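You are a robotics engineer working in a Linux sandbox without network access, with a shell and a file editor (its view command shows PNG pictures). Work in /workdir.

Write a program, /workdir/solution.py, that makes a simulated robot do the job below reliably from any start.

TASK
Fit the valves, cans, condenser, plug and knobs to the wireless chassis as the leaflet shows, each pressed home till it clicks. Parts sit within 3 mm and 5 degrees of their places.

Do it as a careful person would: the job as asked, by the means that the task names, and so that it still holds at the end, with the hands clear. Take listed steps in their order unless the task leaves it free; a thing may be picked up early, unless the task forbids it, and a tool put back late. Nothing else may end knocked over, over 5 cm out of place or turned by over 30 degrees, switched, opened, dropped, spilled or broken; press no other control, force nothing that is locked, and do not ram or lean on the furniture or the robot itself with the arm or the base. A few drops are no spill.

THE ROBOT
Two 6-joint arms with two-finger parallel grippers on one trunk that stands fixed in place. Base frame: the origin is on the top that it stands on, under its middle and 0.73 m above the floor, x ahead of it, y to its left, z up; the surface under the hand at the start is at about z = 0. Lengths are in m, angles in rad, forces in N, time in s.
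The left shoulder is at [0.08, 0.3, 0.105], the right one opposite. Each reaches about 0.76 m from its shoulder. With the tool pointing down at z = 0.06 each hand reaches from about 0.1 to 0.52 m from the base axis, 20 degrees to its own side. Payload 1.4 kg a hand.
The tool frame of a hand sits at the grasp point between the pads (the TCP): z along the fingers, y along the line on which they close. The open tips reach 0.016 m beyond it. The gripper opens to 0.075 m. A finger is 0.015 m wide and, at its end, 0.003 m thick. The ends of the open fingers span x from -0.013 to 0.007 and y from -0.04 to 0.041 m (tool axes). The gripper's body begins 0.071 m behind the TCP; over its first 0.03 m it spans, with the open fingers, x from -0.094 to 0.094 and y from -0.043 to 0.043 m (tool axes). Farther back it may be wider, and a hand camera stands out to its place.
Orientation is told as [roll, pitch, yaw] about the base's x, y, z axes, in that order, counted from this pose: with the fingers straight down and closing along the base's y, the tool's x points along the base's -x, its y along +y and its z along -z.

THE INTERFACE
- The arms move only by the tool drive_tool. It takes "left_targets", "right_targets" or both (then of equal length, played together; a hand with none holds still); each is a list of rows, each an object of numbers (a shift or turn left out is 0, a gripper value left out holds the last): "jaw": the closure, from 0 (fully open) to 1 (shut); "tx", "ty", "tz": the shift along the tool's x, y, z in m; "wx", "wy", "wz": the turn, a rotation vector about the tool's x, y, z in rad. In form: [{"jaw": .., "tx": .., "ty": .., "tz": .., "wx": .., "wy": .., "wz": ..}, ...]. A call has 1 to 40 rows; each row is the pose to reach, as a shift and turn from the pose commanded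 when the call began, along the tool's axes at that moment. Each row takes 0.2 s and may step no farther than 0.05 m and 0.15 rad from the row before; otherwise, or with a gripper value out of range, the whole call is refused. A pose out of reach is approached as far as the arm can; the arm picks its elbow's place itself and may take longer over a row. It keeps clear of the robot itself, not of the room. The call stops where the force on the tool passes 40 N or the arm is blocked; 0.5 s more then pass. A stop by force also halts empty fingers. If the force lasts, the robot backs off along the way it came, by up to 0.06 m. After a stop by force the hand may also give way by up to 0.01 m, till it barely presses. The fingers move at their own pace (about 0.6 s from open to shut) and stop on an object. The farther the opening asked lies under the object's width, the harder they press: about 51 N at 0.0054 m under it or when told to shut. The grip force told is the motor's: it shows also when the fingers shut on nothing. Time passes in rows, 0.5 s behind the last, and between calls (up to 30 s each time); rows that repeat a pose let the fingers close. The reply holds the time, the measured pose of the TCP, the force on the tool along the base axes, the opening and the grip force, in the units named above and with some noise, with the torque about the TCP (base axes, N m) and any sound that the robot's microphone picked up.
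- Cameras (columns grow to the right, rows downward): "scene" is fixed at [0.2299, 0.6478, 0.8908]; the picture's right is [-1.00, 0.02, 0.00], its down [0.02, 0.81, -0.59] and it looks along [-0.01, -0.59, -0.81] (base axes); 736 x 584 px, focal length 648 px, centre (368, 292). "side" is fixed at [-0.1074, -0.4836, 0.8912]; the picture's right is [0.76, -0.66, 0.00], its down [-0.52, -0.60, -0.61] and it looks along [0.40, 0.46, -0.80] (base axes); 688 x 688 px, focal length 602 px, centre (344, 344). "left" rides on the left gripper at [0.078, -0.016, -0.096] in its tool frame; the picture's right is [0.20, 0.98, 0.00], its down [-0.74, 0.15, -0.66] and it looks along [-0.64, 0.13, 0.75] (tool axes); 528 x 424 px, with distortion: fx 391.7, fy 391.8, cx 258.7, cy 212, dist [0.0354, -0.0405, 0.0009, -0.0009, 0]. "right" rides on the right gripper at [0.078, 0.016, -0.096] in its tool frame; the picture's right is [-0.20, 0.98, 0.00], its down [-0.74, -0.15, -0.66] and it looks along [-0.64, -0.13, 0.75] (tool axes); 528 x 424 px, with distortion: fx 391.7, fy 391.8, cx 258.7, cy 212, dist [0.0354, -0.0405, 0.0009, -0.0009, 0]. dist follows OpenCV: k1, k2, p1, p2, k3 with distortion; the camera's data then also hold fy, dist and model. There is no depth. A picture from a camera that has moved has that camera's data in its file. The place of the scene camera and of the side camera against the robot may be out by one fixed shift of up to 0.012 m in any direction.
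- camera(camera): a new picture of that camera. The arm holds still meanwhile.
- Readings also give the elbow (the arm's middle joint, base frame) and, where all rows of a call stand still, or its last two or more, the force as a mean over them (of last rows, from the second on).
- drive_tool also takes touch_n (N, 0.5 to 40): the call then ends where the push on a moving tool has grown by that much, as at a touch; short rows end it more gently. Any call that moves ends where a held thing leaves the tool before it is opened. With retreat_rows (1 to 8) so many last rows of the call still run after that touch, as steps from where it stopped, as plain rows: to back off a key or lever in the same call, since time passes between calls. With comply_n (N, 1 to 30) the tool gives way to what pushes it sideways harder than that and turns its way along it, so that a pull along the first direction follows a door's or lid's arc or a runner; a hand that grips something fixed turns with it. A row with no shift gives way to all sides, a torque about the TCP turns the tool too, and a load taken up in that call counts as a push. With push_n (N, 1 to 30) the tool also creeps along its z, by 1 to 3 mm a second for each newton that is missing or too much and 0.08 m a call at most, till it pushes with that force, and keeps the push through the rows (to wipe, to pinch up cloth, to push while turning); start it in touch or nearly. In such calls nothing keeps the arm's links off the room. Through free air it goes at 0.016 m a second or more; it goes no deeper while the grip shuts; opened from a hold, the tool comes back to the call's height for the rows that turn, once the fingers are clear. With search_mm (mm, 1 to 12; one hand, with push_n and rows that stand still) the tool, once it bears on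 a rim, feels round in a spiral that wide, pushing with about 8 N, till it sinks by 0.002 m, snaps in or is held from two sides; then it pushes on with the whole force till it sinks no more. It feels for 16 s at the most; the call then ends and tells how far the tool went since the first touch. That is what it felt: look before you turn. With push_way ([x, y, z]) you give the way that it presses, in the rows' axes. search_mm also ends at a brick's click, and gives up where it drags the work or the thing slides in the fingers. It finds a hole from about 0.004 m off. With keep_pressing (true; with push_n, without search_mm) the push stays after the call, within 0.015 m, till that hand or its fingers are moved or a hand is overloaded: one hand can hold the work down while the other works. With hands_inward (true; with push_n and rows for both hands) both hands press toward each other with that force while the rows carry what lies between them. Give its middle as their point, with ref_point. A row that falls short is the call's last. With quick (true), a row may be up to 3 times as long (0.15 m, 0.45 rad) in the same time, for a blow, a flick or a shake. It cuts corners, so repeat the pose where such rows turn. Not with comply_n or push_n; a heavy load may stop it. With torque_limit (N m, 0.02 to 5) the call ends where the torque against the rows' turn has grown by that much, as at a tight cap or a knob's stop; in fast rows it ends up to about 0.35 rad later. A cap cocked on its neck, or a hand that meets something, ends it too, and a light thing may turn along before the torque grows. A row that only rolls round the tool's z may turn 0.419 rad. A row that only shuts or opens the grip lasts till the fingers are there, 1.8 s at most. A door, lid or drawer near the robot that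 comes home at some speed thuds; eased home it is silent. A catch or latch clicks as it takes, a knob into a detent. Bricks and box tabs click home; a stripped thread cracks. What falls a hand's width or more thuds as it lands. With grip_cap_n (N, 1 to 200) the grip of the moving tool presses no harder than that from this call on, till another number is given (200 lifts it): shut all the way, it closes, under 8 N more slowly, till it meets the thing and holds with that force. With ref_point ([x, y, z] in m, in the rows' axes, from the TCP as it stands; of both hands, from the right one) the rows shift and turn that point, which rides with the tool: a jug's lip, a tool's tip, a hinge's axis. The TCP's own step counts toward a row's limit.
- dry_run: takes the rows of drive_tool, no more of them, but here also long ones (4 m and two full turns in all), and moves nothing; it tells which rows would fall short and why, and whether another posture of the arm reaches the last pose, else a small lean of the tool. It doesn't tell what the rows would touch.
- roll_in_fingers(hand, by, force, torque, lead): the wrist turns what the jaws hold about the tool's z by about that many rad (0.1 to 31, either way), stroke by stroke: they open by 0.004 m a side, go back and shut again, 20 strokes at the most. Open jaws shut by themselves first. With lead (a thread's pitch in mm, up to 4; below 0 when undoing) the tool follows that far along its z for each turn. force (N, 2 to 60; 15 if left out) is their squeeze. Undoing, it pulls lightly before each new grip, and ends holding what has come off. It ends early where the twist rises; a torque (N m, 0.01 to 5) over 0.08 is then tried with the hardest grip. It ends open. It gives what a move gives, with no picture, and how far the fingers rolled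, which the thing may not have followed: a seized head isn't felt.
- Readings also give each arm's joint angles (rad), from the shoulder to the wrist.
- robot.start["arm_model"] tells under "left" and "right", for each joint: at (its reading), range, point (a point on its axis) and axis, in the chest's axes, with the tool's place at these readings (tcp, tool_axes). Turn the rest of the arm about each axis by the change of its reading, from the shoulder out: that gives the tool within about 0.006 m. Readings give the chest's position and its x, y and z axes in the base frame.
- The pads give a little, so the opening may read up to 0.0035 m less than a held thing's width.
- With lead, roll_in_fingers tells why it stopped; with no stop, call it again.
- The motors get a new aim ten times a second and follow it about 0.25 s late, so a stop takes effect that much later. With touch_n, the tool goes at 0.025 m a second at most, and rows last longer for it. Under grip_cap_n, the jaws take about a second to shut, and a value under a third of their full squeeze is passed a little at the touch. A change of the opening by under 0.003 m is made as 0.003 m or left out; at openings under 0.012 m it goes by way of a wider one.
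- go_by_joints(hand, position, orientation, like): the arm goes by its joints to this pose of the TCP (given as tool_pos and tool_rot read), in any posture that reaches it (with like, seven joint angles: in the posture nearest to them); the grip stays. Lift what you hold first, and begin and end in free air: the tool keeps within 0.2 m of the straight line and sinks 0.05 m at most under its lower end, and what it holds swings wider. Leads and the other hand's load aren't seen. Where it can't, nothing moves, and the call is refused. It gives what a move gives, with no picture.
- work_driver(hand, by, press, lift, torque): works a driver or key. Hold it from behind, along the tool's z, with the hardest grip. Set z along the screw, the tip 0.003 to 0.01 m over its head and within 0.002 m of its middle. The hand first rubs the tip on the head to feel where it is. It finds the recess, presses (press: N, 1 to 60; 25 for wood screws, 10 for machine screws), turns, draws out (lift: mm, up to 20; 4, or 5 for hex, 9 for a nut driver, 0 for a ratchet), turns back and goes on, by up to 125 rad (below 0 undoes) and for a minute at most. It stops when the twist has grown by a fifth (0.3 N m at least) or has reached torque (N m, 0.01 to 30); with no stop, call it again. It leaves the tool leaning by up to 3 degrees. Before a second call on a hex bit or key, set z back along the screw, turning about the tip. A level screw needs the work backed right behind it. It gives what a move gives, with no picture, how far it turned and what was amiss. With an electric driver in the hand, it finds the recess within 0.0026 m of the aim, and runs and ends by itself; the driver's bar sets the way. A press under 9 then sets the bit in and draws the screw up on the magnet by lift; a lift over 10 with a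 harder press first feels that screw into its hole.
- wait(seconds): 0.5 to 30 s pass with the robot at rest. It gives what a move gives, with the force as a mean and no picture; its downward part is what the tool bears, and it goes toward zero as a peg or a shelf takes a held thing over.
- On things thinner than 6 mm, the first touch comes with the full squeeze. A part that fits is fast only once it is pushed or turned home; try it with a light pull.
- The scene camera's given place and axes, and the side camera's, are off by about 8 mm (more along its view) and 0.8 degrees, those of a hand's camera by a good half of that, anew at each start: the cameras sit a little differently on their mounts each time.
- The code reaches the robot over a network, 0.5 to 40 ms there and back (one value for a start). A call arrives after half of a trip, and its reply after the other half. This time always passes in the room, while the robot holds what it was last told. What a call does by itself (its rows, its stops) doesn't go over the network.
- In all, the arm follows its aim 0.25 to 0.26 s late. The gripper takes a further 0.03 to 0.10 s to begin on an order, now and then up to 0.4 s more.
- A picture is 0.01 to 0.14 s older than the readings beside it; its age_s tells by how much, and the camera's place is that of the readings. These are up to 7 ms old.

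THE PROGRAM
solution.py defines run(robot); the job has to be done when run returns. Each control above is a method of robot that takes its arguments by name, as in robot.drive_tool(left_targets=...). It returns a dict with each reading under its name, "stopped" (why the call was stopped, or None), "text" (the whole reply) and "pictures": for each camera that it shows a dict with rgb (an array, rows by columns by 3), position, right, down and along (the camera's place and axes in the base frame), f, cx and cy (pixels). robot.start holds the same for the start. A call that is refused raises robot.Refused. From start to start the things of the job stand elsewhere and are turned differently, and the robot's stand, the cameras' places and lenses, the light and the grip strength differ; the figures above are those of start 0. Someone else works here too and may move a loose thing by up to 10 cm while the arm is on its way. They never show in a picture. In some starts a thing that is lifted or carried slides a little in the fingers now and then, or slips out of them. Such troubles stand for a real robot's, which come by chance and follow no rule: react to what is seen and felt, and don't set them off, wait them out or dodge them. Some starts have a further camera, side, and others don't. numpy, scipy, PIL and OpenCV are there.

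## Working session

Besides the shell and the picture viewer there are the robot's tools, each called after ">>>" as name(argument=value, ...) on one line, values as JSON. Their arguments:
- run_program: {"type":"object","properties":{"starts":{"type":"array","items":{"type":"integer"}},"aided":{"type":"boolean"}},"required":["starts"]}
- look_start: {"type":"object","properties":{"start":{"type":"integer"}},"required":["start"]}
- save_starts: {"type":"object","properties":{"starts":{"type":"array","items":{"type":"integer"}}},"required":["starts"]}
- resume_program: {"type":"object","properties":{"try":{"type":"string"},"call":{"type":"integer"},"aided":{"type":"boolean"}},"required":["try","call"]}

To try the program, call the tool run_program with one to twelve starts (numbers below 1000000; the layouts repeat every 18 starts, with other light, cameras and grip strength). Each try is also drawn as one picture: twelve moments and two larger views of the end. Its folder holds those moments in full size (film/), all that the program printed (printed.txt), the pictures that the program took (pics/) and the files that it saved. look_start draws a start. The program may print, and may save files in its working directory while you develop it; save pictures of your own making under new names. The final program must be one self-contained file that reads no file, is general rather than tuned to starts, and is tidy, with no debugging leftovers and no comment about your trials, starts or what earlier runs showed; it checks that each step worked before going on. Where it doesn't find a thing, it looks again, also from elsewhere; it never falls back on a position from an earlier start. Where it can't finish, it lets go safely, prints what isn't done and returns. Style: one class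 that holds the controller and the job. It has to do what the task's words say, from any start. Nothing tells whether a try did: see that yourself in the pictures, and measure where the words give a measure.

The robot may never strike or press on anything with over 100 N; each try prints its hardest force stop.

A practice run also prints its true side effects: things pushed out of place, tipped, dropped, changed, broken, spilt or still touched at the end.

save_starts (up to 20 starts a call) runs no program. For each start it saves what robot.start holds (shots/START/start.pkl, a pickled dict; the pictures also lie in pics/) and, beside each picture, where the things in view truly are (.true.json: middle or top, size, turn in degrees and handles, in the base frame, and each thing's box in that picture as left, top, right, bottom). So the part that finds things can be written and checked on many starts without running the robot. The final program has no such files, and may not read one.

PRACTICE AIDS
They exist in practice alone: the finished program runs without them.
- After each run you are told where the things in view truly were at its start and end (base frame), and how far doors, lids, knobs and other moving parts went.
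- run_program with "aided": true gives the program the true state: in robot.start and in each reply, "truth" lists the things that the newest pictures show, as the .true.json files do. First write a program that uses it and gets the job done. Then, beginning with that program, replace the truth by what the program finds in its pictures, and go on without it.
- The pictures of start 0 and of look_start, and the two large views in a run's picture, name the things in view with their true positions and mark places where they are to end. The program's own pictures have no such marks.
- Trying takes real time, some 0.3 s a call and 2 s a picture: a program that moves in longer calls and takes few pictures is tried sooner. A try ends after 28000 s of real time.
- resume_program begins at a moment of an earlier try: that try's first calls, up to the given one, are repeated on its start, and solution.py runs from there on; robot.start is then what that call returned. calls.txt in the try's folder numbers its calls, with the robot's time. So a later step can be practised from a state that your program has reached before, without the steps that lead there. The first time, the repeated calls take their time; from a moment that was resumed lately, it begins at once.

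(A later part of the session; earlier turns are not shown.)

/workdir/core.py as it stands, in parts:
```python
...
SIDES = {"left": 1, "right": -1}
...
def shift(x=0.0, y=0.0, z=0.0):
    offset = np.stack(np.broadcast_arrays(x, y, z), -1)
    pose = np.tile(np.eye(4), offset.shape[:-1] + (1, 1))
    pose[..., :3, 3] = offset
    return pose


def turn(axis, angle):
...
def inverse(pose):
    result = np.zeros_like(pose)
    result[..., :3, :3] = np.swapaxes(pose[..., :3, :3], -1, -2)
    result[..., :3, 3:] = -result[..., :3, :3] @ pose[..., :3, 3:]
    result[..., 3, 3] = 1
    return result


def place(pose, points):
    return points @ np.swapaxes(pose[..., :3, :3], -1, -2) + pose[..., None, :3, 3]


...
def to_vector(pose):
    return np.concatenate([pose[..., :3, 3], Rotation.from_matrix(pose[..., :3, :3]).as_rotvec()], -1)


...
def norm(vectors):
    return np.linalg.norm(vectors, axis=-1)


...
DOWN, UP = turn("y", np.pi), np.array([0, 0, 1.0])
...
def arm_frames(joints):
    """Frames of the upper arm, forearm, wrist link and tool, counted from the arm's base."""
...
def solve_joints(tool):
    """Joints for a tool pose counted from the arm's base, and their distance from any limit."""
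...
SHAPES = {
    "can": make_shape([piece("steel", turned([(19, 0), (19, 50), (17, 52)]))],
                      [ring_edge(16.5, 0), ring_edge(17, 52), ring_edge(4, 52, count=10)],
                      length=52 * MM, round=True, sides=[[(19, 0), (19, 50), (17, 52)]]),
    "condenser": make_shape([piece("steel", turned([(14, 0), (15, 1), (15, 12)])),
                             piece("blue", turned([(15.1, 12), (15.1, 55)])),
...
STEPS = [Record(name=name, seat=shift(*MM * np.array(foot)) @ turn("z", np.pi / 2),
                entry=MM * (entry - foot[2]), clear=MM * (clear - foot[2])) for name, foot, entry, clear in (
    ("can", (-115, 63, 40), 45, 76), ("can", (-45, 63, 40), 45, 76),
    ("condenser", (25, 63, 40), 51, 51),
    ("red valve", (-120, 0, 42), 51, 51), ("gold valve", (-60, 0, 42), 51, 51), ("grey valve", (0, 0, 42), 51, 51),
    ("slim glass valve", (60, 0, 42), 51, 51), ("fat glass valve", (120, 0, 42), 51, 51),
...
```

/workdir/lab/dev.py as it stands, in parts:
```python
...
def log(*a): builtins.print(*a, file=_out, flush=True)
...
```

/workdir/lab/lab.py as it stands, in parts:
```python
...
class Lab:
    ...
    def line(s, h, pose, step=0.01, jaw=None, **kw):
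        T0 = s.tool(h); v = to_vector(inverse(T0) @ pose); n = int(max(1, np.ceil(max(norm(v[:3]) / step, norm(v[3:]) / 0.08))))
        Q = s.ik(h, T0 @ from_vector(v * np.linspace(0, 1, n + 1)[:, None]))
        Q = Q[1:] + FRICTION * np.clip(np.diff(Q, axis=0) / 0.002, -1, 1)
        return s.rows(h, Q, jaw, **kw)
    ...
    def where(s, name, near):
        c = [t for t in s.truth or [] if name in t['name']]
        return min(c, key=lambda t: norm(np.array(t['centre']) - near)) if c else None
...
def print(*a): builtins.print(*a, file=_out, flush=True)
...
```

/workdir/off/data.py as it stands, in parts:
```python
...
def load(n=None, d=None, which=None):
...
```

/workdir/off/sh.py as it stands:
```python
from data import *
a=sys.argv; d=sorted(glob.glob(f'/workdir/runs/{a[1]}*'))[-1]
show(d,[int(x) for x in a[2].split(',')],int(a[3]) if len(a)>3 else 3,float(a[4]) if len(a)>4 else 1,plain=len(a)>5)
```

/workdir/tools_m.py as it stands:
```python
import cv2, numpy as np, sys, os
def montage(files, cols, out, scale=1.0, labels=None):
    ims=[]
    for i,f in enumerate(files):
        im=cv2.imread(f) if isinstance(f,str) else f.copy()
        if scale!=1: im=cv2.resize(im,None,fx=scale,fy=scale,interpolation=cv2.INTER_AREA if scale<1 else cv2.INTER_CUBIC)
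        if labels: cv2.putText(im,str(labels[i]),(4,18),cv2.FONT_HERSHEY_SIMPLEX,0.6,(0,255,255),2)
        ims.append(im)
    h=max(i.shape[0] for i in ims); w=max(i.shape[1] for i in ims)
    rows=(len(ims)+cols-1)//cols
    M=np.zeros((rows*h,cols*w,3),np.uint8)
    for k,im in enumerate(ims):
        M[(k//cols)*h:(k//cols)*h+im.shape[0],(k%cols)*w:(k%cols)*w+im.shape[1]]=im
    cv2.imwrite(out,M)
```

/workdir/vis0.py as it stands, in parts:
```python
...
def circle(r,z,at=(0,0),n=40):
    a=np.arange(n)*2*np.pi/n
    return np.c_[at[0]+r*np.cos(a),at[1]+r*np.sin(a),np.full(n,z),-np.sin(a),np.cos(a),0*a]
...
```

```bash
cd /workdir/off && cat > fr1.py <<'EOF'
from data import *
L=pickle.load(open('/workdir/runs/020_start0/log.pkl','rb'))['log']
# LOG[k] = ({h:(aim before call's aim is stored, joints)}, reply) ; aim of call k is in entry k+1
def series(L,h):
    A=np.array([l[0][h][0] if l[0][h][0] is not None else np.full(6,np.nan) for l in L]); Q=np.array([l[0][h][1] for l in L]); T=np.array([l[1]['time_s'] for l in L])
    return A[1:],Q[:-1],T[:-1]
if __name__=='__main__':
    h=sys.argv[1]; A,Q,T=series(L,h)
    for k in range(int(sys.argv[2]),int(sys.argv[3])):
        print(k+1,'%.1f'%T[k],'dq',np.round(1000*(Q[k]-Q[k-1]),1),'e',np.round(1000*(A[k]-Q[k]),1), 'e0',np.round(1000*(A[k]-Q[k-1])))
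EOF
python3 fr1.py right 242 267
```

```text
243 621.6 dq [ 843.9  171.6 -291.1 -158.7 -145.   885.6] e [  6.8  19.8 -26.8   9.7  -9.   17.1] e0 [ 851.  191. -318. -149. -154.  903.]
244 623.0 dq [-5.7  7.7 -9.5  0.   5.6 12.7] e [ -7.5  15.2 -14.8  -5.8  15.5  10.5] e0 [-13.  23. -24.  -6.  21.  23.]
245 624.3 dq [  0.   -1.9  73.9 -62.8   7.9  -1.1] e [ -3.6 -22.9  13.5 -25.1   9.8  -8.1] e0 [ -4. -25.  87. -88.  18.  -9.]
246 625.4 dq [  1.2  -0.3  -2.3 -11.9  -8.4   0.8] e [ -0.6 -22.7 -18.9 -13.1  -8.8  -0.9] e0 [  1. -23. -21. -25. -17.  -0.]
247 626.5 dq [-1.4 -1.3 -5.8 12.7  4.5 -0.7] e [ -7.6 -22.6 -15.3   5.7  13.7   0.6] e0 [ -9. -24. -21.  18.  18.  -0.]
248 627.6 dq [-0.4  1.3 20.4 -9.4  1.6 -0.5] e [  0.8  -4.3   1.3 -13.6   0.2   0.4] e0 [  0.  -3.  22. -23.   2.  -0.]
249 629.0 dq [ -4.3   9.9 -20.8   6.4   6.5 -10.2] e [ -5.   15.1 -15.6   9.1   9.6  -8. ] e0 [ -9.  25. -36.  16.  16. -18.]
250 630.1 dq [  8.   -0.9  10.9  -4.6 -10.4   6.9] e [  8.5  -2.4  11.8 -18.3  -6.   10.1] e0 [ 17.  -3.  23. -23. -16.  17.]
251 631.2 dq [-0.9 -1.4  2.4 -3.   0.7  1.5] e [  2.   -2.   16.9 -23.2  16.9  -0.6] e0 [  1.  -3.  19. -26.  18.   1.]
252 632.3 dq [-0.6 -2.2  5.1 -4.8 -0.9 -0.2] e [  1.7  19.9  19.1 -26.2  17.7 -14.2] e0 [  1.  18.  24. -31.  17. -14.]
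253 633.5 dq [ 2.1  1.2 -1.   0.2  2.5 -0.9] e [  8.1  19.1  27.3 -34.1  15.2 -13.2] e0 [ 10.  20.  26. -34.  18. -14.]
254 634.6 dq [-1.1  1.7 -2.2  4.4 -1.4 -1.1] e [ 2.6 25.2 22.8 15.2 -4.   2. ] e0 [ 1. 27. 21. 20. -5.  1.]
255 635.9 dq [-0.7 -3.   0.7 -1.2  0.3  0.2] e [ 3.7 -5.5  3.6 -4.8 -0.2  5. ] e0 [ 3. -9.  4. -6.  0.  5.]
256 637.3 dq [ -7.2   1.2 -19.8  15.8   8.5  -0.3] e [ -4.4 -15.7 -19.5   8.9  11.1  -1.6] e0 [-12. -14. -39.  25.  20.  -2.]
257 638.6 dq [  0.7  -1.   20.6 -17.5   1.2  -0.8] e [  2.5  13.5   6.4 -16.   -0.6   6.1] e0 [  3.  12.  27. -34.   1.   5.]
258 639.7 dq [ 5.  -0.9 -3.  -1.2 -2.   2.2] e [  9.1 -24.1 -21.1 -16.    2.6  -1.3] e0 [ 14. -25. -24. -17.   1.   1.]
259 640.9 dq [-1.8  0.6 -1.3  0.9  0.3 -0.8] e [  3.2  -5.1 -22.2  -4.4   0.3   1.6] e0 [  1.  -5. -23.  -4.   1.   1.]
260 642.0 dq [ 0.1 -2.3 -9.9 -4.3 -0.5  0.5] e [  1.2  -2.2 -14.7   0.8   1.   13.5] e0 [  1.  -5. -25.  -4.   1.  14.]
261 643.2 dq [-0.2  2.8 -3.7 12.9  1.1  0.6] e [ 1.5 -7.3 19.9  0.5 -0.5 14.5] e0 [ 1. -5. 16. 13.  1. 15.]
262 644.3 dq [  0.3  -0.8  14.7 -12.3  -1.2  -0.1] e [  1.1 -25.   15.1 -21.4   1.8   2.3] e0 [  1. -26.  30. -34.   1.   2.]
263 645.4 dq [  0.8   0.6  13.1 -21.    1.9   0.7] e [ 0.6 -5.1  9.5 -8.2 -1.3  1.5] e0 [  1.  -5.  23. -29.   1.   2.]
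264 646.5 dq [-0.1 -1.   3.4 -4.1  1.2  0.3] e [ 1.5 -3.6 13.5 -1.8 -0.6  1.9] e0 [ 1. -5. 17. -6.  1.  2.]
265 647.6 dq [-1.1 -0.3  1.6 -1.1  0.4 -1. ] e [  2.4  -4.3  19.2 -18.5   0.2   3.2] e0 [  1.  -5.  21. -20.   1.   2.]
266 648.7 dq [-0.3  0.2  1.3 -1.4  0.1 -0.3] e [  1.7  -4.7  25.  -24.8   0.5   2.5] e0 [  1.  -5.  26. -26.   1.   2.]
267 649.9 dq [-0.7  4.5  8.2 -6.7  1.4 -0.2] e [ 2.5 21.5 11.1 25.2 -7.7  2.5] e0 [ 2. 26. 19. 18. -6.  2.]
```

```bash
cd /workdir/off && cat > plot.py <<'EOF'
import cv2, numpy as np
def scatter(sets, xr, yr, size=(400,300), title='', step=10):
    im=np.full((size[1],size[0],3),255,np.uint8)
    X=lambda x:int((x-xr[0])/(xr[1]-xr[0])*size[0]); Y=lambda y:int(size[1]-(y-yr[0])/(yr[1]-yr[0])*size[1])
    sx,sy=(step,step) if np.isscalar(step) else step
    for g in np.arange(np.ceil(xr[0]/sx)*sx,xr[1],sx): cv2.line(im,(X(g),0),(X(g),size[1]),(120,120,120) if abs(g)<1e-9 else (225,225,225))
    for g in np.arange(np.ceil(yr[0]/sy)*sy,yr[1],sy): cv2.line(im,(0,Y(g)),(size[0],Y(g)),(120,120,120) if abs(g)<1e-9 else (225,225,225))
    for (x,y),c in zip(sets,[(255,0,0),(0,0,255),(0,160,0),(0,0,0),(200,0,200),(0,160,200)]):
        for a,b in zip(x,y):
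            if np.isfinite(a+b) and abs(a)<1e4 and abs(b)<1e4: cv2.circle(im,(X(a),Y(b)),2,c,-1)
    cv2.putText(im,title,(4,14),cv2.FONT_HERSHEY_SIMPLEX,0.45,(0,0,0),1); return im
EOF
cat > fr2.py <<'EOF'
from fr1 import *
from plot import scatter
txt=open('/workdir/runs/020_start0/out.txt').read().split('\n')
contact=set(int(l.split()[2][1:]) for l in txt if 'nudge F' in l)
ims=[]
for j in range(6):
    sets=[]
    for h in SIDES:
        A,Q,T=series(L,h); k=np.array([k for k in range(1,len(A)) if k+1 not in contact and np.abs(A[k]-A[k-1]).max()>1e-9])
        sets.append((1000*(A[k]-Q[k-1])[:,j],1000*(Q[k]-Q[k-1])[:,j]))
    ims.append(scatter(sets,(-60,60),(-45,45),(420,330),f'J{j+1} dq vs e0'))
for j in range(6):
    sets=[]
    for h in SIDES:
        A,Q,T=series(L,h); k=np.array([k for k in range(1,len(A)) if k+1 not in contact and np.abs(Q[k]-Q[k-1])[j]>0.03 and np.abs(A[k]-A[k-1]).max()>1e-9])
        x=(np.array([arm_frames(q)[3][:2,3] for q in Q[k]])**2).sum(1)**.5
        sets.append((x*100,1000*(A[k]-Q[k])[:,j]))
    ims.append(scatter(sets,(0,60),(-40,40),(420,330),f'J{j+1} e vs reach, long moves'))
montage(ims,3,'/workdir/tmp/m.png')
EOF
python3 fr2.py
```

```text
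(no output)
```

View /workdir/tmp/m.png

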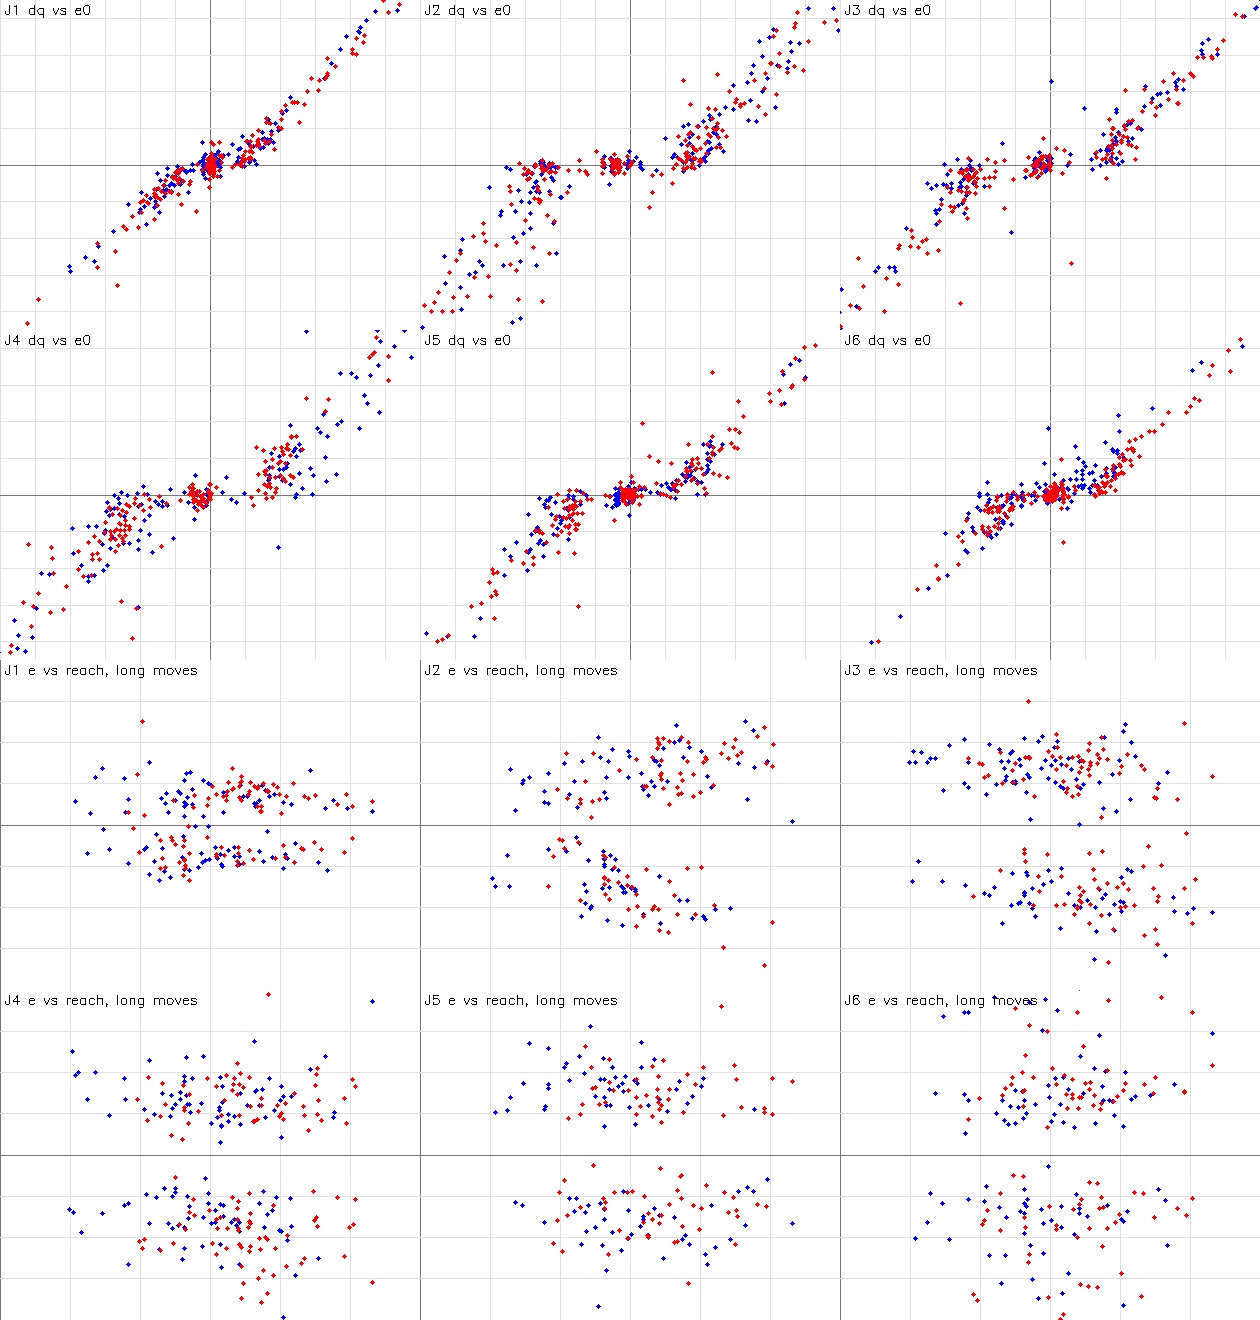

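```bash
cd /workdir/off && cat > fr3.py <<'EOF'
from fr1 import *
from plot import scatter
txt=open('/workdir/runs/020_start0/out.txt').read().split('\n')
contact=set(int(l.split()[2][1:]) for l in txt if 'nudge F' in l)
def loads(q):
    # gravity torque proxies: d(height)/dq of forearm middle, wrist, gripper
    f=arm_frames(q[...,None,:]+1e-5*np.eye(7,6,-1))
    H=np.stack([f[1][...,2,3],f[2][...,2,3],(f[3]@shift(-0.03,0,-0.11))[...,2,3]],-1)
    return ((H[...,1:,:]-H[...,:1,:])/1e-5)@np.array([1.0,0.7,1.0])*9.8
ims=[]
for j in range(6):
  for h in SIDES:
    A,Q,T=series(L,h); dq=np.r_[np.zeros((1,6)),np.diff(Q,axis=0)]
    k=np.array([k for k in range(2,len(A)) if k+1 not in contact and abs(dq[k,j])>0.003 and np.abs(A[k]-A[k-1]).max()>1e-9 and np.sign(dq[k,j])==np.sign((A-Q)[k,j]) and abs((A-Q)[k,j])<0.04])
    e=1000*(A-Q)[k,j]; s=np.sign(e); g=loads(Q[k])[:,j]; small=np.abs(dq[k,j])<0.03
    X=np.c_[s,s*np.abs(g),g,np.ones(len(k)),s*small]; c=np.linalg.lstsq(X,e,rcond=1e-6)[0]; r=e-X@c
    best=max((( (np.abs(np.exp(1j*w*Q[k,j])@(r*m))/len(k)*2),w,nm) for w in np.arange(1,400,0.25) for m,nm in ((1,'add'),(s,'mul'))))
    same=[(r[i],r[i+1]) for i in range(len(k)-1) if k[i+1]-k[i]<4 and s[i]==s[i+1] and small[i+1]]; opp=[(r[i],r[i+1]) for i in range(len(k)-1) if k[i+1]-k[i]<4 and s[i]!=s[i+1] and small[i+1]]
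    print(j+1,h[0],len(k),np.round(c,2),'g %.1f'%np.abs(g).mean(),'res %.1f (small %.1f) plain %.1f'%(r.std(),r[small].std(),(e-s*np.abs(e).mean()).std()),'ripple %.1f w %.1f %s'%best,'corr same %.2f opp %.2f'%(np.corrcoef(np.array(same).T)[0,1],np.corrcoef(np.array(opp).T)[0,1]))
EOF
python3 fr3.py; python3 - <<'EOF'
import pickle,numpy as np,sys
sys.path.insert(0,'/workdir')
from core import *
L=pickle.load(open('/workdir/runs/020_start0/log.pkl','rb'))['log']
# idle arm: noise of readings
for k in range(243,252): print(np.round(1000*(L[k][0]['left'][1]-L[243][0]['left'][1]),1), L[k][1]['left_joint angles'], L[k][1]['left_tool_pos'],L[k][1]['left_tool_rot'])
EOF
```

```text
1 l 154 [ 7.47 -0.    0.   -0.15 -0.38] g 0.0 res 2.9 (small 2.7) plain 2.9 ripple 1.5 w 20.5 add corr same 0.37 opp 0.39
1 r 176 [ 7.43 -0.    0.    0.77 -0.63] g 0.0 res 2.9 (small 2.5) plain 2.9 ripple 1.3 w 294.5 add corr same 0.05 opp 0.18
2 l 165 [ 4.88  2.29  0.36 -0.74  0.59] g 4.3 res 3.6 (small 3.8) plain 5.9 ripple 1.5 w 92.2 add corr same 0.03 opp 0.12
2 r 169 [ 6.53  2.01  0.4  -0.54 -0.44] g 4.7 res 3.7 (small 3.1) plain 6.1 ripple 1.6 w 225.8 add corr same -0.01 opp 0.15
3 l 173 [ 9.44  1.56  1.64  4.49 -0.88] g 4.3 res 4.5 (small 4.2) plain 4.7 ripple 1.6 w 57.8 add corr same 0.05 opp 0.40
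3 r 197 [ 4.19  2.44  2.28  9.45 -1.2 ] g 4.7 res 4.9 (small 4.4) plain 5.1 ripple 1.9 w 27.8 add corr same 0.33 opp 0.26
4 l 182 [11.76  6.06  0.82 -0.22  0.16] g 0.6 res 5.8 (small 6.1) plain 6.4 ripple 2.4 w 20.0 add corr same 0.51 opp 0.52
4 r 197 [13.76  4.36  1.37 -2.23 -2.49] g 0.7 res 5.0 (small 4.8) plain 5.7 ripple 1.9 w 12.5 mul corr same 0.09 opp 0.02
5 l 146 [14.26  8.58 10.54  0.36 -3.25] g 0.2 res 4.1 (small 2.9) plain 5.3 ripple 1.4 w 197.5 mul corr same -0.24 opp 0.28
5 r 181 [13.01  5.69  9.84  0.03 -1.91] g 0.1 res 4.3 (small 3.4) plain 5.0 ripple 2.0 w 215.5 mul corr same 0.19 opp -0.02
6 l 150 [16.49  7.01 21.52 -0.36 -8.69] g 0.0 res 7.1 (small 4.2) plain 8.4 ripple 3.5 w 16.5 add corr same 0.44 opp 0.42
6 r 168 [ 18.75   0.57 -12.44   0.38  -7.52] g 0.0 res 6.6 (small 2.4) plain 7.5 ripple 2.8 w 220.5 mul corr same 0.26 opp 0.31
[0. 0. 0. 0. 0. 0.] [-0.454, -0.309, 0.0, 1.372, 1.281, 1.571, 0.0] [0.2989, 0.4167, 0.3287] [0.0, -0.798, 0.455]
[0. 0. 0. 0. 0. 0.] [-0.454, -0.309, 0.0, 1.372, 1.281, 1.571, 0.0] [0.2989, 0.4167, 0.3287] [0.0, -0.798, 0.455]
[0. 0. 0. 0. 0. 0.] [-0.454, -0.309, 0.0, 1.372, 1.281, 1.571, 0.0] [0.2989, 0.4167, 0.3287] [0.0, -0.798, 0.455]
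[0. 0. 0. 0. 0. 0.] [-0.454, -0.309, 0.0, 1.372, 1.281, 1.571, 0.0] [0.2989, 0.4167, 0.3287] [0.0, -0.798, 0.455]
[ 0.2 -0.3  0.2  0.1 -0.2  0.2] [-0.454, -0.309, 0.0, 1.372, 1.281, 1.573, 0.0] [0.2988, 0.4167, 0.3287] [0.0, -0.798, 0.455]
[ 0.2 -0.3  0.2  0.1 -0.2  0.2] [-0.454, -0.309, 0.0, 1.372, 1.281, 1.573, 0.002] [0.2988, 0.4167, 0.3287] [0.0, -0.798, 0.455]
[ 0.2 -0.3  0.2  0.1 -0.2  0.2] [-0.454, -0.309, 0.0, 1.372, 1.281, 1.573, 0.002] [0.2988, 0.4167, 0.3287] [0.0, -0.798, 0.455]
[ 0.2 -0.3  0.2  0.1 -0.2  0.2] [-0.454, -0.309, 0.0, 1.372, 1.281, 1.573, 0.002] [0.2988, 0.4167, 0.3287] [0.0, -0.798, 0.455]
[ 0.2 -0.3  0.2  0.1 -0.2  0.2] [-0.454, -0.309, 0.0, 1.374, 1.281, 1.573, 0.002] [0.2988, 0.4167, 0.3287] [0.0, -0.798, 0.455]
```

```bash
cd /workdir/off && cat > tv.py <<'EOF'
from data import *
L=pickle.load(open(sys.argv[1]+'/log.pkl','rb'))
for i in map(int,sys.argv[2].split(',')):
    v=L['views'][i]; name,guess,seen=v['seen'][0]; sh=SHAPES[name]
    ch=[t for t in L['truth'] if 'chassis' in t['name']][0]; C=shift(*ch['centre'][:2])@turn('z',np.radians(ch['yaw']))
    t=min(v['truth'],key=lambda t:norm(np.array(t['centre'])-(seen@shift(z=sh.length/2))[:3,3]))
    tl=place(inverse(C),np.array([t['centre']]))[0]; st=min(STEPS,key=lambda s:norm(s.seat[:2,3]-tl[:2]))
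    ch=v.get('chassis',v['fixtures']['chassis'])
    e=lambda ch:np.round(1000*((inverse(ch)@seen@shift(z=sh.length/2))[:3,3]-tl),1)
    print(i,name,'true mid off',np.round(1000*(tl-st.seat[:3,3]-(0,0,sh.length/2)),1),'tilt',t['tilt'],t['foot_top_z'][0],'| err seen',e(ch),'err calib',e(v['fixtures']['chassis']),'tilt est %.1f'%np.degrees(np.arccos((inverse(ch)@seen)[2,2])))
EOF
python3 tv.py ../runs/020_start0 58,59,72,73,81,82,83,84,92,93,94,95,96,97,98,99,118,119,121,122,123,124,125,126,127,139,140,141,142,171,172,173,174,175,176,177,178; OMP_NUM_THREADS=1 python3 sh.py 020 82,84,119,140,176,178 3 0.9
```

```text
58 can true mid off [ 1.  0. 13.] tilt 0 0.053 | err seen [-0.2  0.2  0.1] err calib [-0.   0.7  0.3] tilt est 0.2
59 can true mid off [0. 0. 1.] tilt 0 0.041 | err seen [-0.4  0.3  0.7] err calib [-0.9  0.2  0.4] tilt est 0.2
72 can true mid off [ 2.  1. 10.] tilt 0 0.05 | err seen [-0.5 -0.4 -0.3] err calib [-0.8  0.3  0.6] tilt est 0.1
73 can true mid off [0. 0. 1.] tilt 0 0.041 | err seen [-0.3  0.2  0.1] err calib [0.4 0.  0.2] tilt est 0.1
81 condenser true mid off [ 5. -5. 13.] tilt 1 0.053 | err seen [-2.5  1.1 -0.6] err calib [-1.8  2.   0.1] tilt est 0.3
82 condenser true mid off [ 4. -2. 12.] tilt 0 0.052 | err seen [-1.6  0.  -0.3] err calib [-0.9  1.  -0.4] tilt est 0.7
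83 condenser true mid off [ 3. -2. 16.] tilt 1 0.056 | err seen [-1.2  0.4  0.2] err calib [-0.2  1.4  1.4] tilt est 0.4
84 condenser true mid off [1. 0. 6.] tilt 1 0.046 | err seen [-3.   0.7 -0.5] err calib [-1.3  2.1 -0.9] tilt est 1.3
92 red valve true mid off [ 2.  2. 16.] tilt 0 0.058 | err seen [-0.8 -1.6  0.3] err calib [-1.4 -0.6  0.8] tilt est 0.4
93 red valve true mid off [-0.  1.  8.] tilt 1 0.05 | err seen [-2.  -1.1  0.3] err calib [-2.5 -1.4 -0.5] tilt est 1.0
94 red valve true mid off [ 2.  2. 19.] tilt 0 0.061 | err seen [-1.1 -0.7 -0.6] err calib [-1.8 -0.6 -0. ] tilt est 0.2
95 red valve true mid off [-0.  0.  8.] tilt 1 0.05 | err seen [-1.8 -0.6  0. ] err calib [-1.9 -0.9 -0.7] tilt est 0.2
96 red valve true mid off [ 2. -1. 15.] tilt 0 0.057 | err seen [-1.1 -0.3  0.2] err calib [-1.6 -0.5  0.7] tilt est 0.1
97 red valve true mid off [ 4.  3. 10.] tilt 0 0.052 | err seen [-1.2 -0.3 -0.2] err calib [-2.9  0.4 -1. ] tilt est 0.7
98 red valve true mid off [ 1. -2. 16.] tilt 0 0.058 | err seen [-1.2 -0.   0. ] err calib [-1.9 -0.3  0.3] tilt est 0.3
99 red valve true mid off [-0.  0.  8.] tilt 0 0.05 | err seen [-1.9 -0.6 -0.2] err calib [-3.5  0.1 -1. ] tilt est 0.1
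118 gold valve true mid off [-0.  1. 17.] tilt 2 0.058 | err seen [ 0.   0.  -0.2] err calib [0.1 0.2 0.5] tilt est 0.2
119 gold valve true mid off [-0.  1.  7.] tilt 1 0.049 | err seen [ 0.2 -0.8  0.1] err calib [ 0.1 -1.3 -0.8] tilt est 2.9
121 gold valve true mid off [-0. -2. 16.] tilt 2 0.057 | err seen [ 0.4  0.  -0.1] err calib [1.2 0.7 0.6] tilt est 0.5
122 gold valve true mid off [-1. -1.  8.] tilt 2 0.05 | err seen [0.8 0.5 0. ] err calib [ 2.   0.7 -0.7] tilt est 1.3
123 gold valve true mid off [-0. -1. 18.] tilt 1 0.06 | err seen [ 0.5  0.1 -0.1] err calib [1.1 0.7 1. ] tilt est 2.7
124 gold valve true mid off [-0.  0.  8.] tilt 2 0.05 | err seen [0.9 0.7 0.3] err calib [ 1.7  0.5 -0.3] tilt est 1.4
125 gold valve true mid off [-0. -2. 17.] tilt 1 0.059 | err seen [ 0.4  0.6 -0.3] err calib [1.  1.3 1.3] tilt est 1.7
126 gold valve true mid off [-1. -1.  7.] tilt 2 0.048 | err seen [0.2 0.5 0.1] err calib [ 0.7 -0.4 -0.5] tilt est 1.9
127 gold valve true mid off [-1.  0.  7.] tilt 1 0.048 | err seen [ 1.1 -0.1 -0.5] err calib [ 2.  -0.4 -1.6] tilt est 0.7
139 grey valve true mid off [ 1.  1. 12.] tilt 2 0.054 | err seen [-0.3 -0.9  0.4] err calib [-0.3 -0.1  1.5] tilt est 0.8
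140 grey valve true mid off [ 1. -1.  9.] tilt 2 0.05 | err seen [-0.4 -0.5 -0.6] err calib [-0.7 -1.1 -0.9] tilt est 1.6
141 grey valve true mid off [ 0.  2. 18.] tilt 0 0.06 | err seen [-0.3 -0.7 -0.5] err calib [-0.1 -0.4  0.5] tilt est 0.6
142 grey valve true mid off [0. 1. 8.] tilt 1 0.049 | err seen [ 0.2 -0.7 -0.9] err calib [ 0.2 -1.2 -1.1] tilt est 3.6
171 fat glass valve true mid off [-1.  2. 14.] tilt 3 0.054 | err seen [-1.  -2.7  1.3] err calib [-0.6 -1.3  1.1] tilt est 0.4
172 fat glass valve true mid off [1. 3. 7.] tilt 4 0.048 | err seen [-1.  -3.1  1.4] err calib [-1.4 -3.3  0.8] tilt est 1.9
173 fat glass valve true mid off [ 2.  3. 18.] tilt 2 0.059 | err seen [-1.9 -2.8  0.3] err calib [-1.3 -1.9  1.3] tilt est 0.6
174 fat glass valve true mid off [1. 2. 8.] tilt 4 0.048 | err seen [-1.2 -2.4  1.2] err calib [-1.1 -2.   0.5] tilt est 2.9
175 fat glass valve true mid off [ 1.  4. 16.] tilt 1 0.057 | err seen [-1.5 -2.8  1.2] err calib [-1.3 -2.1  1.2] tilt est 1.8
176 fat glass valve true mid off [1. 3. 8.] tilt 4 0.048 | err seen [-0.7 -2.5  0.4] err calib [-1.1 -2.4 -0.2] tilt est 3.5
177 fat glass valve true mid off [ 1.  1. 16.] tilt 0 0.058 | err seen [-2.4 -2.9  1.3] err calib [-1.7 -2.4  0.5] tilt est 1.8
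178 fat glass valve true mid off [1. 1. 7.] tilt 2 0.048 | err seen [-1.2 -2.1  0.6] err calib [-0.6 -1.7 -0.5] tilt est 0.7
```

View /workdir/tmp/m.png

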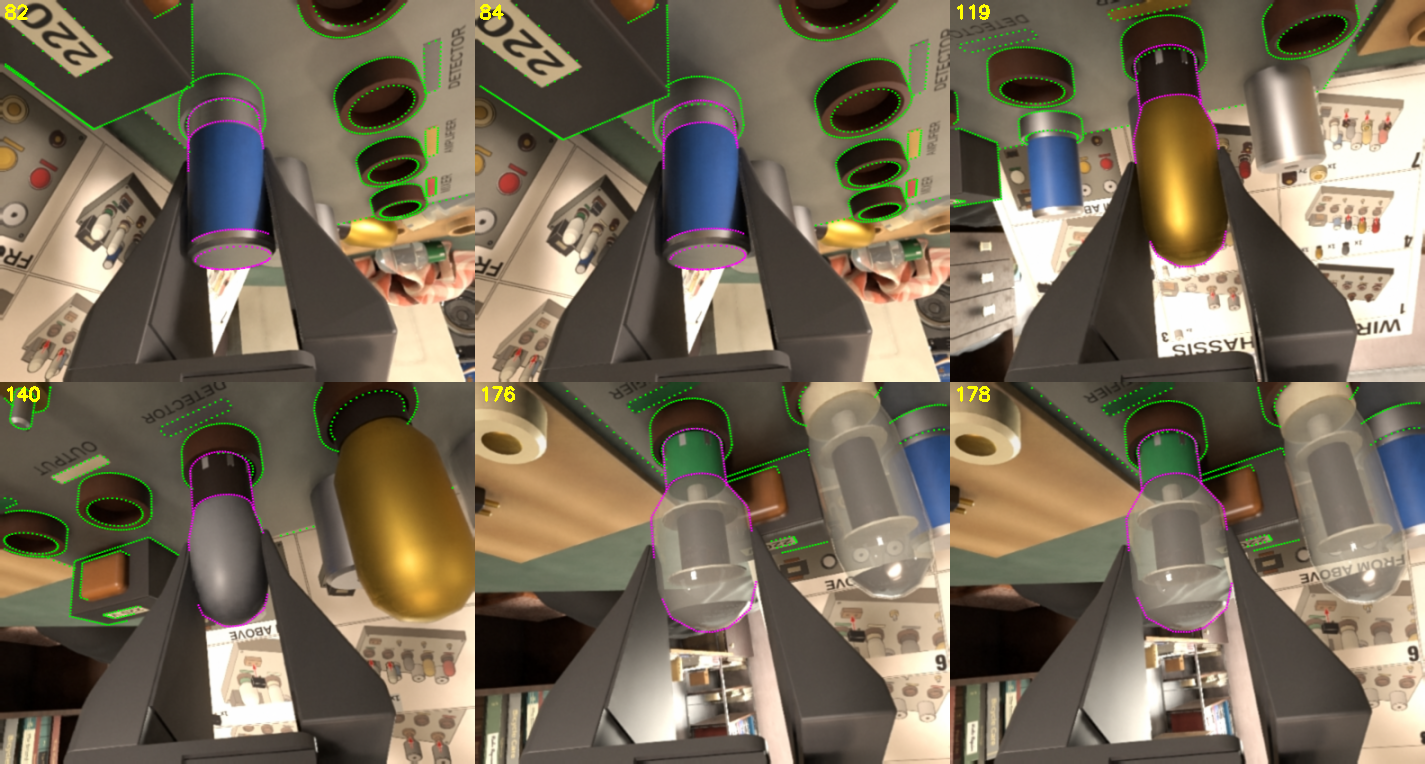

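```bash
cd /workdir/off
cat > fr4.py <<'EOF'
from data import *
rng=np.random.default_rng(0); SC=np.array([2.6,3.5,4.3,5,3,3])*1e-3
SUB=np.array(list(itertools.product((0,1),repeat=6)))
tool=shift(0.27,-0.2,0.11)@DOWN@turn('z',0.5)@turn('y',-0.4); q0=solve_joints(tool)[0]; point=turn('y',0.4)@shift(z=0.05)
T=arm_frames(q0+1e-5*np.eye(7,6,-1))[3]@point; J=(to_vector(inverse(T[0])@T[1:])/1e-5).T
def move(q,step):
    r=step+np.sign(step)*rng.normal(0,SC); return q+np.where(r*step>0,r,0)
def old(m): return m*(np.abs(m)>0.0018)
def new(k,W):
    S=J*np.array(W)[:,None]; P=np.linalg.pinv(S*SUB[:,None])
    def f(m):
        st=P@(S@m); c=norm(st@S.T-S@m)**2+SUB@(k*SC*norm(S.T))**2; return st[c.argmin()]*SUB[c.argmin()]
    return f
for name,f in [('old',old)]+[(f'new {k} {W}',new(k,W)) for k in (0.3,0.5,0.8) for W in ((1,1,.6,.08,.08,.04),(1,1,.4,.05,.05,.03))]:
    E=[];N=[];D=[]
    for t in range(600):
        q=rng.normal(0,0.006,6); n=0
        for i in range(5):
            e=J@q
            if norm(e[:3]*(1,1,0.5))<0.0007 and norm(e[3:])<0.015: break
            s=f(-q)
            if not s.any(): break
            q=move(q,s); n+=1
        E.append(J@q); N.append(n)
        g=np.linalg.solve(J,[0,0,0.004,0,0,0]); q=move(q,f(g-q)); D.append(J@q)
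    E=np.array(E);D=np.array(D); print('%-45s'%name,'xy %.2f p90 %.2f z %.2f tilt %.1f n %.1f | after 4mm down xy %.2f p90 %.2f'%(1000*norm(E[:,:2]).mean(),1000*np.percentile(norm(E[:,:2]),90),1000*E[:,2].std(),1000*norm(E[:,3:5]).mean(),np.mean(N),1000*norm(D[:,:2]).mean(),1000*np.percentile(norm(D[:,:2]),90)))
EOF
OMP_NUM_THREADS=1 python3 fr4.py
```

```text
old                                           xy 0.72 p90 1.32 z 0.66 tilt 2.6 n 3.4 | after 4mm down xy 1.67 p90 3.34
new 0.3 (1, 1, 0.6, 0.08, 0.08, 0.04)         xy 0.52 p90 0.83 z 0.56 tilt 3.3 n 2.9 | after 4mm down xy 1.63 p90 3.37
new 0.3 (1, 1, 0.4, 0.05, 0.05, 0.03)         xy 0.47 p90 0.68 z 0.64 tilt 3.7 n 2.8 | after 4mm down xy 1.23 p90 2.92
new 0.5 (1, 1, 0.6, 0.08, 0.08, 0.04)         xy 0.50 p90 0.71 z 0.51 tilt 3.7 n 2.7 | after 4mm down xy 0.95 p90 2.22
new 0.5 (1, 1, 0.4, 0.05, 0.05, 0.03)         xy 0.46 p90 0.66 z 0.62 tilt 4.7 n 2.7 | after 4mm down xy 0.61 p90 1.30
new 0.8 (1, 1, 0.6, 0.08, 0.08, 0.04)         xy 0.63 p90 1.02 z 0.57 tilt 4.4 n 2.3 | after 4mm down xy 0.72 p90 1.30
new 0.8 (1, 1, 0.4, 0.05, 0.05, 0.03)         xy 0.58 p90 0.95 z 0.72 tilt 5.7 n 2.4 | after 4mm down xy 0.62 p90 1.18
```

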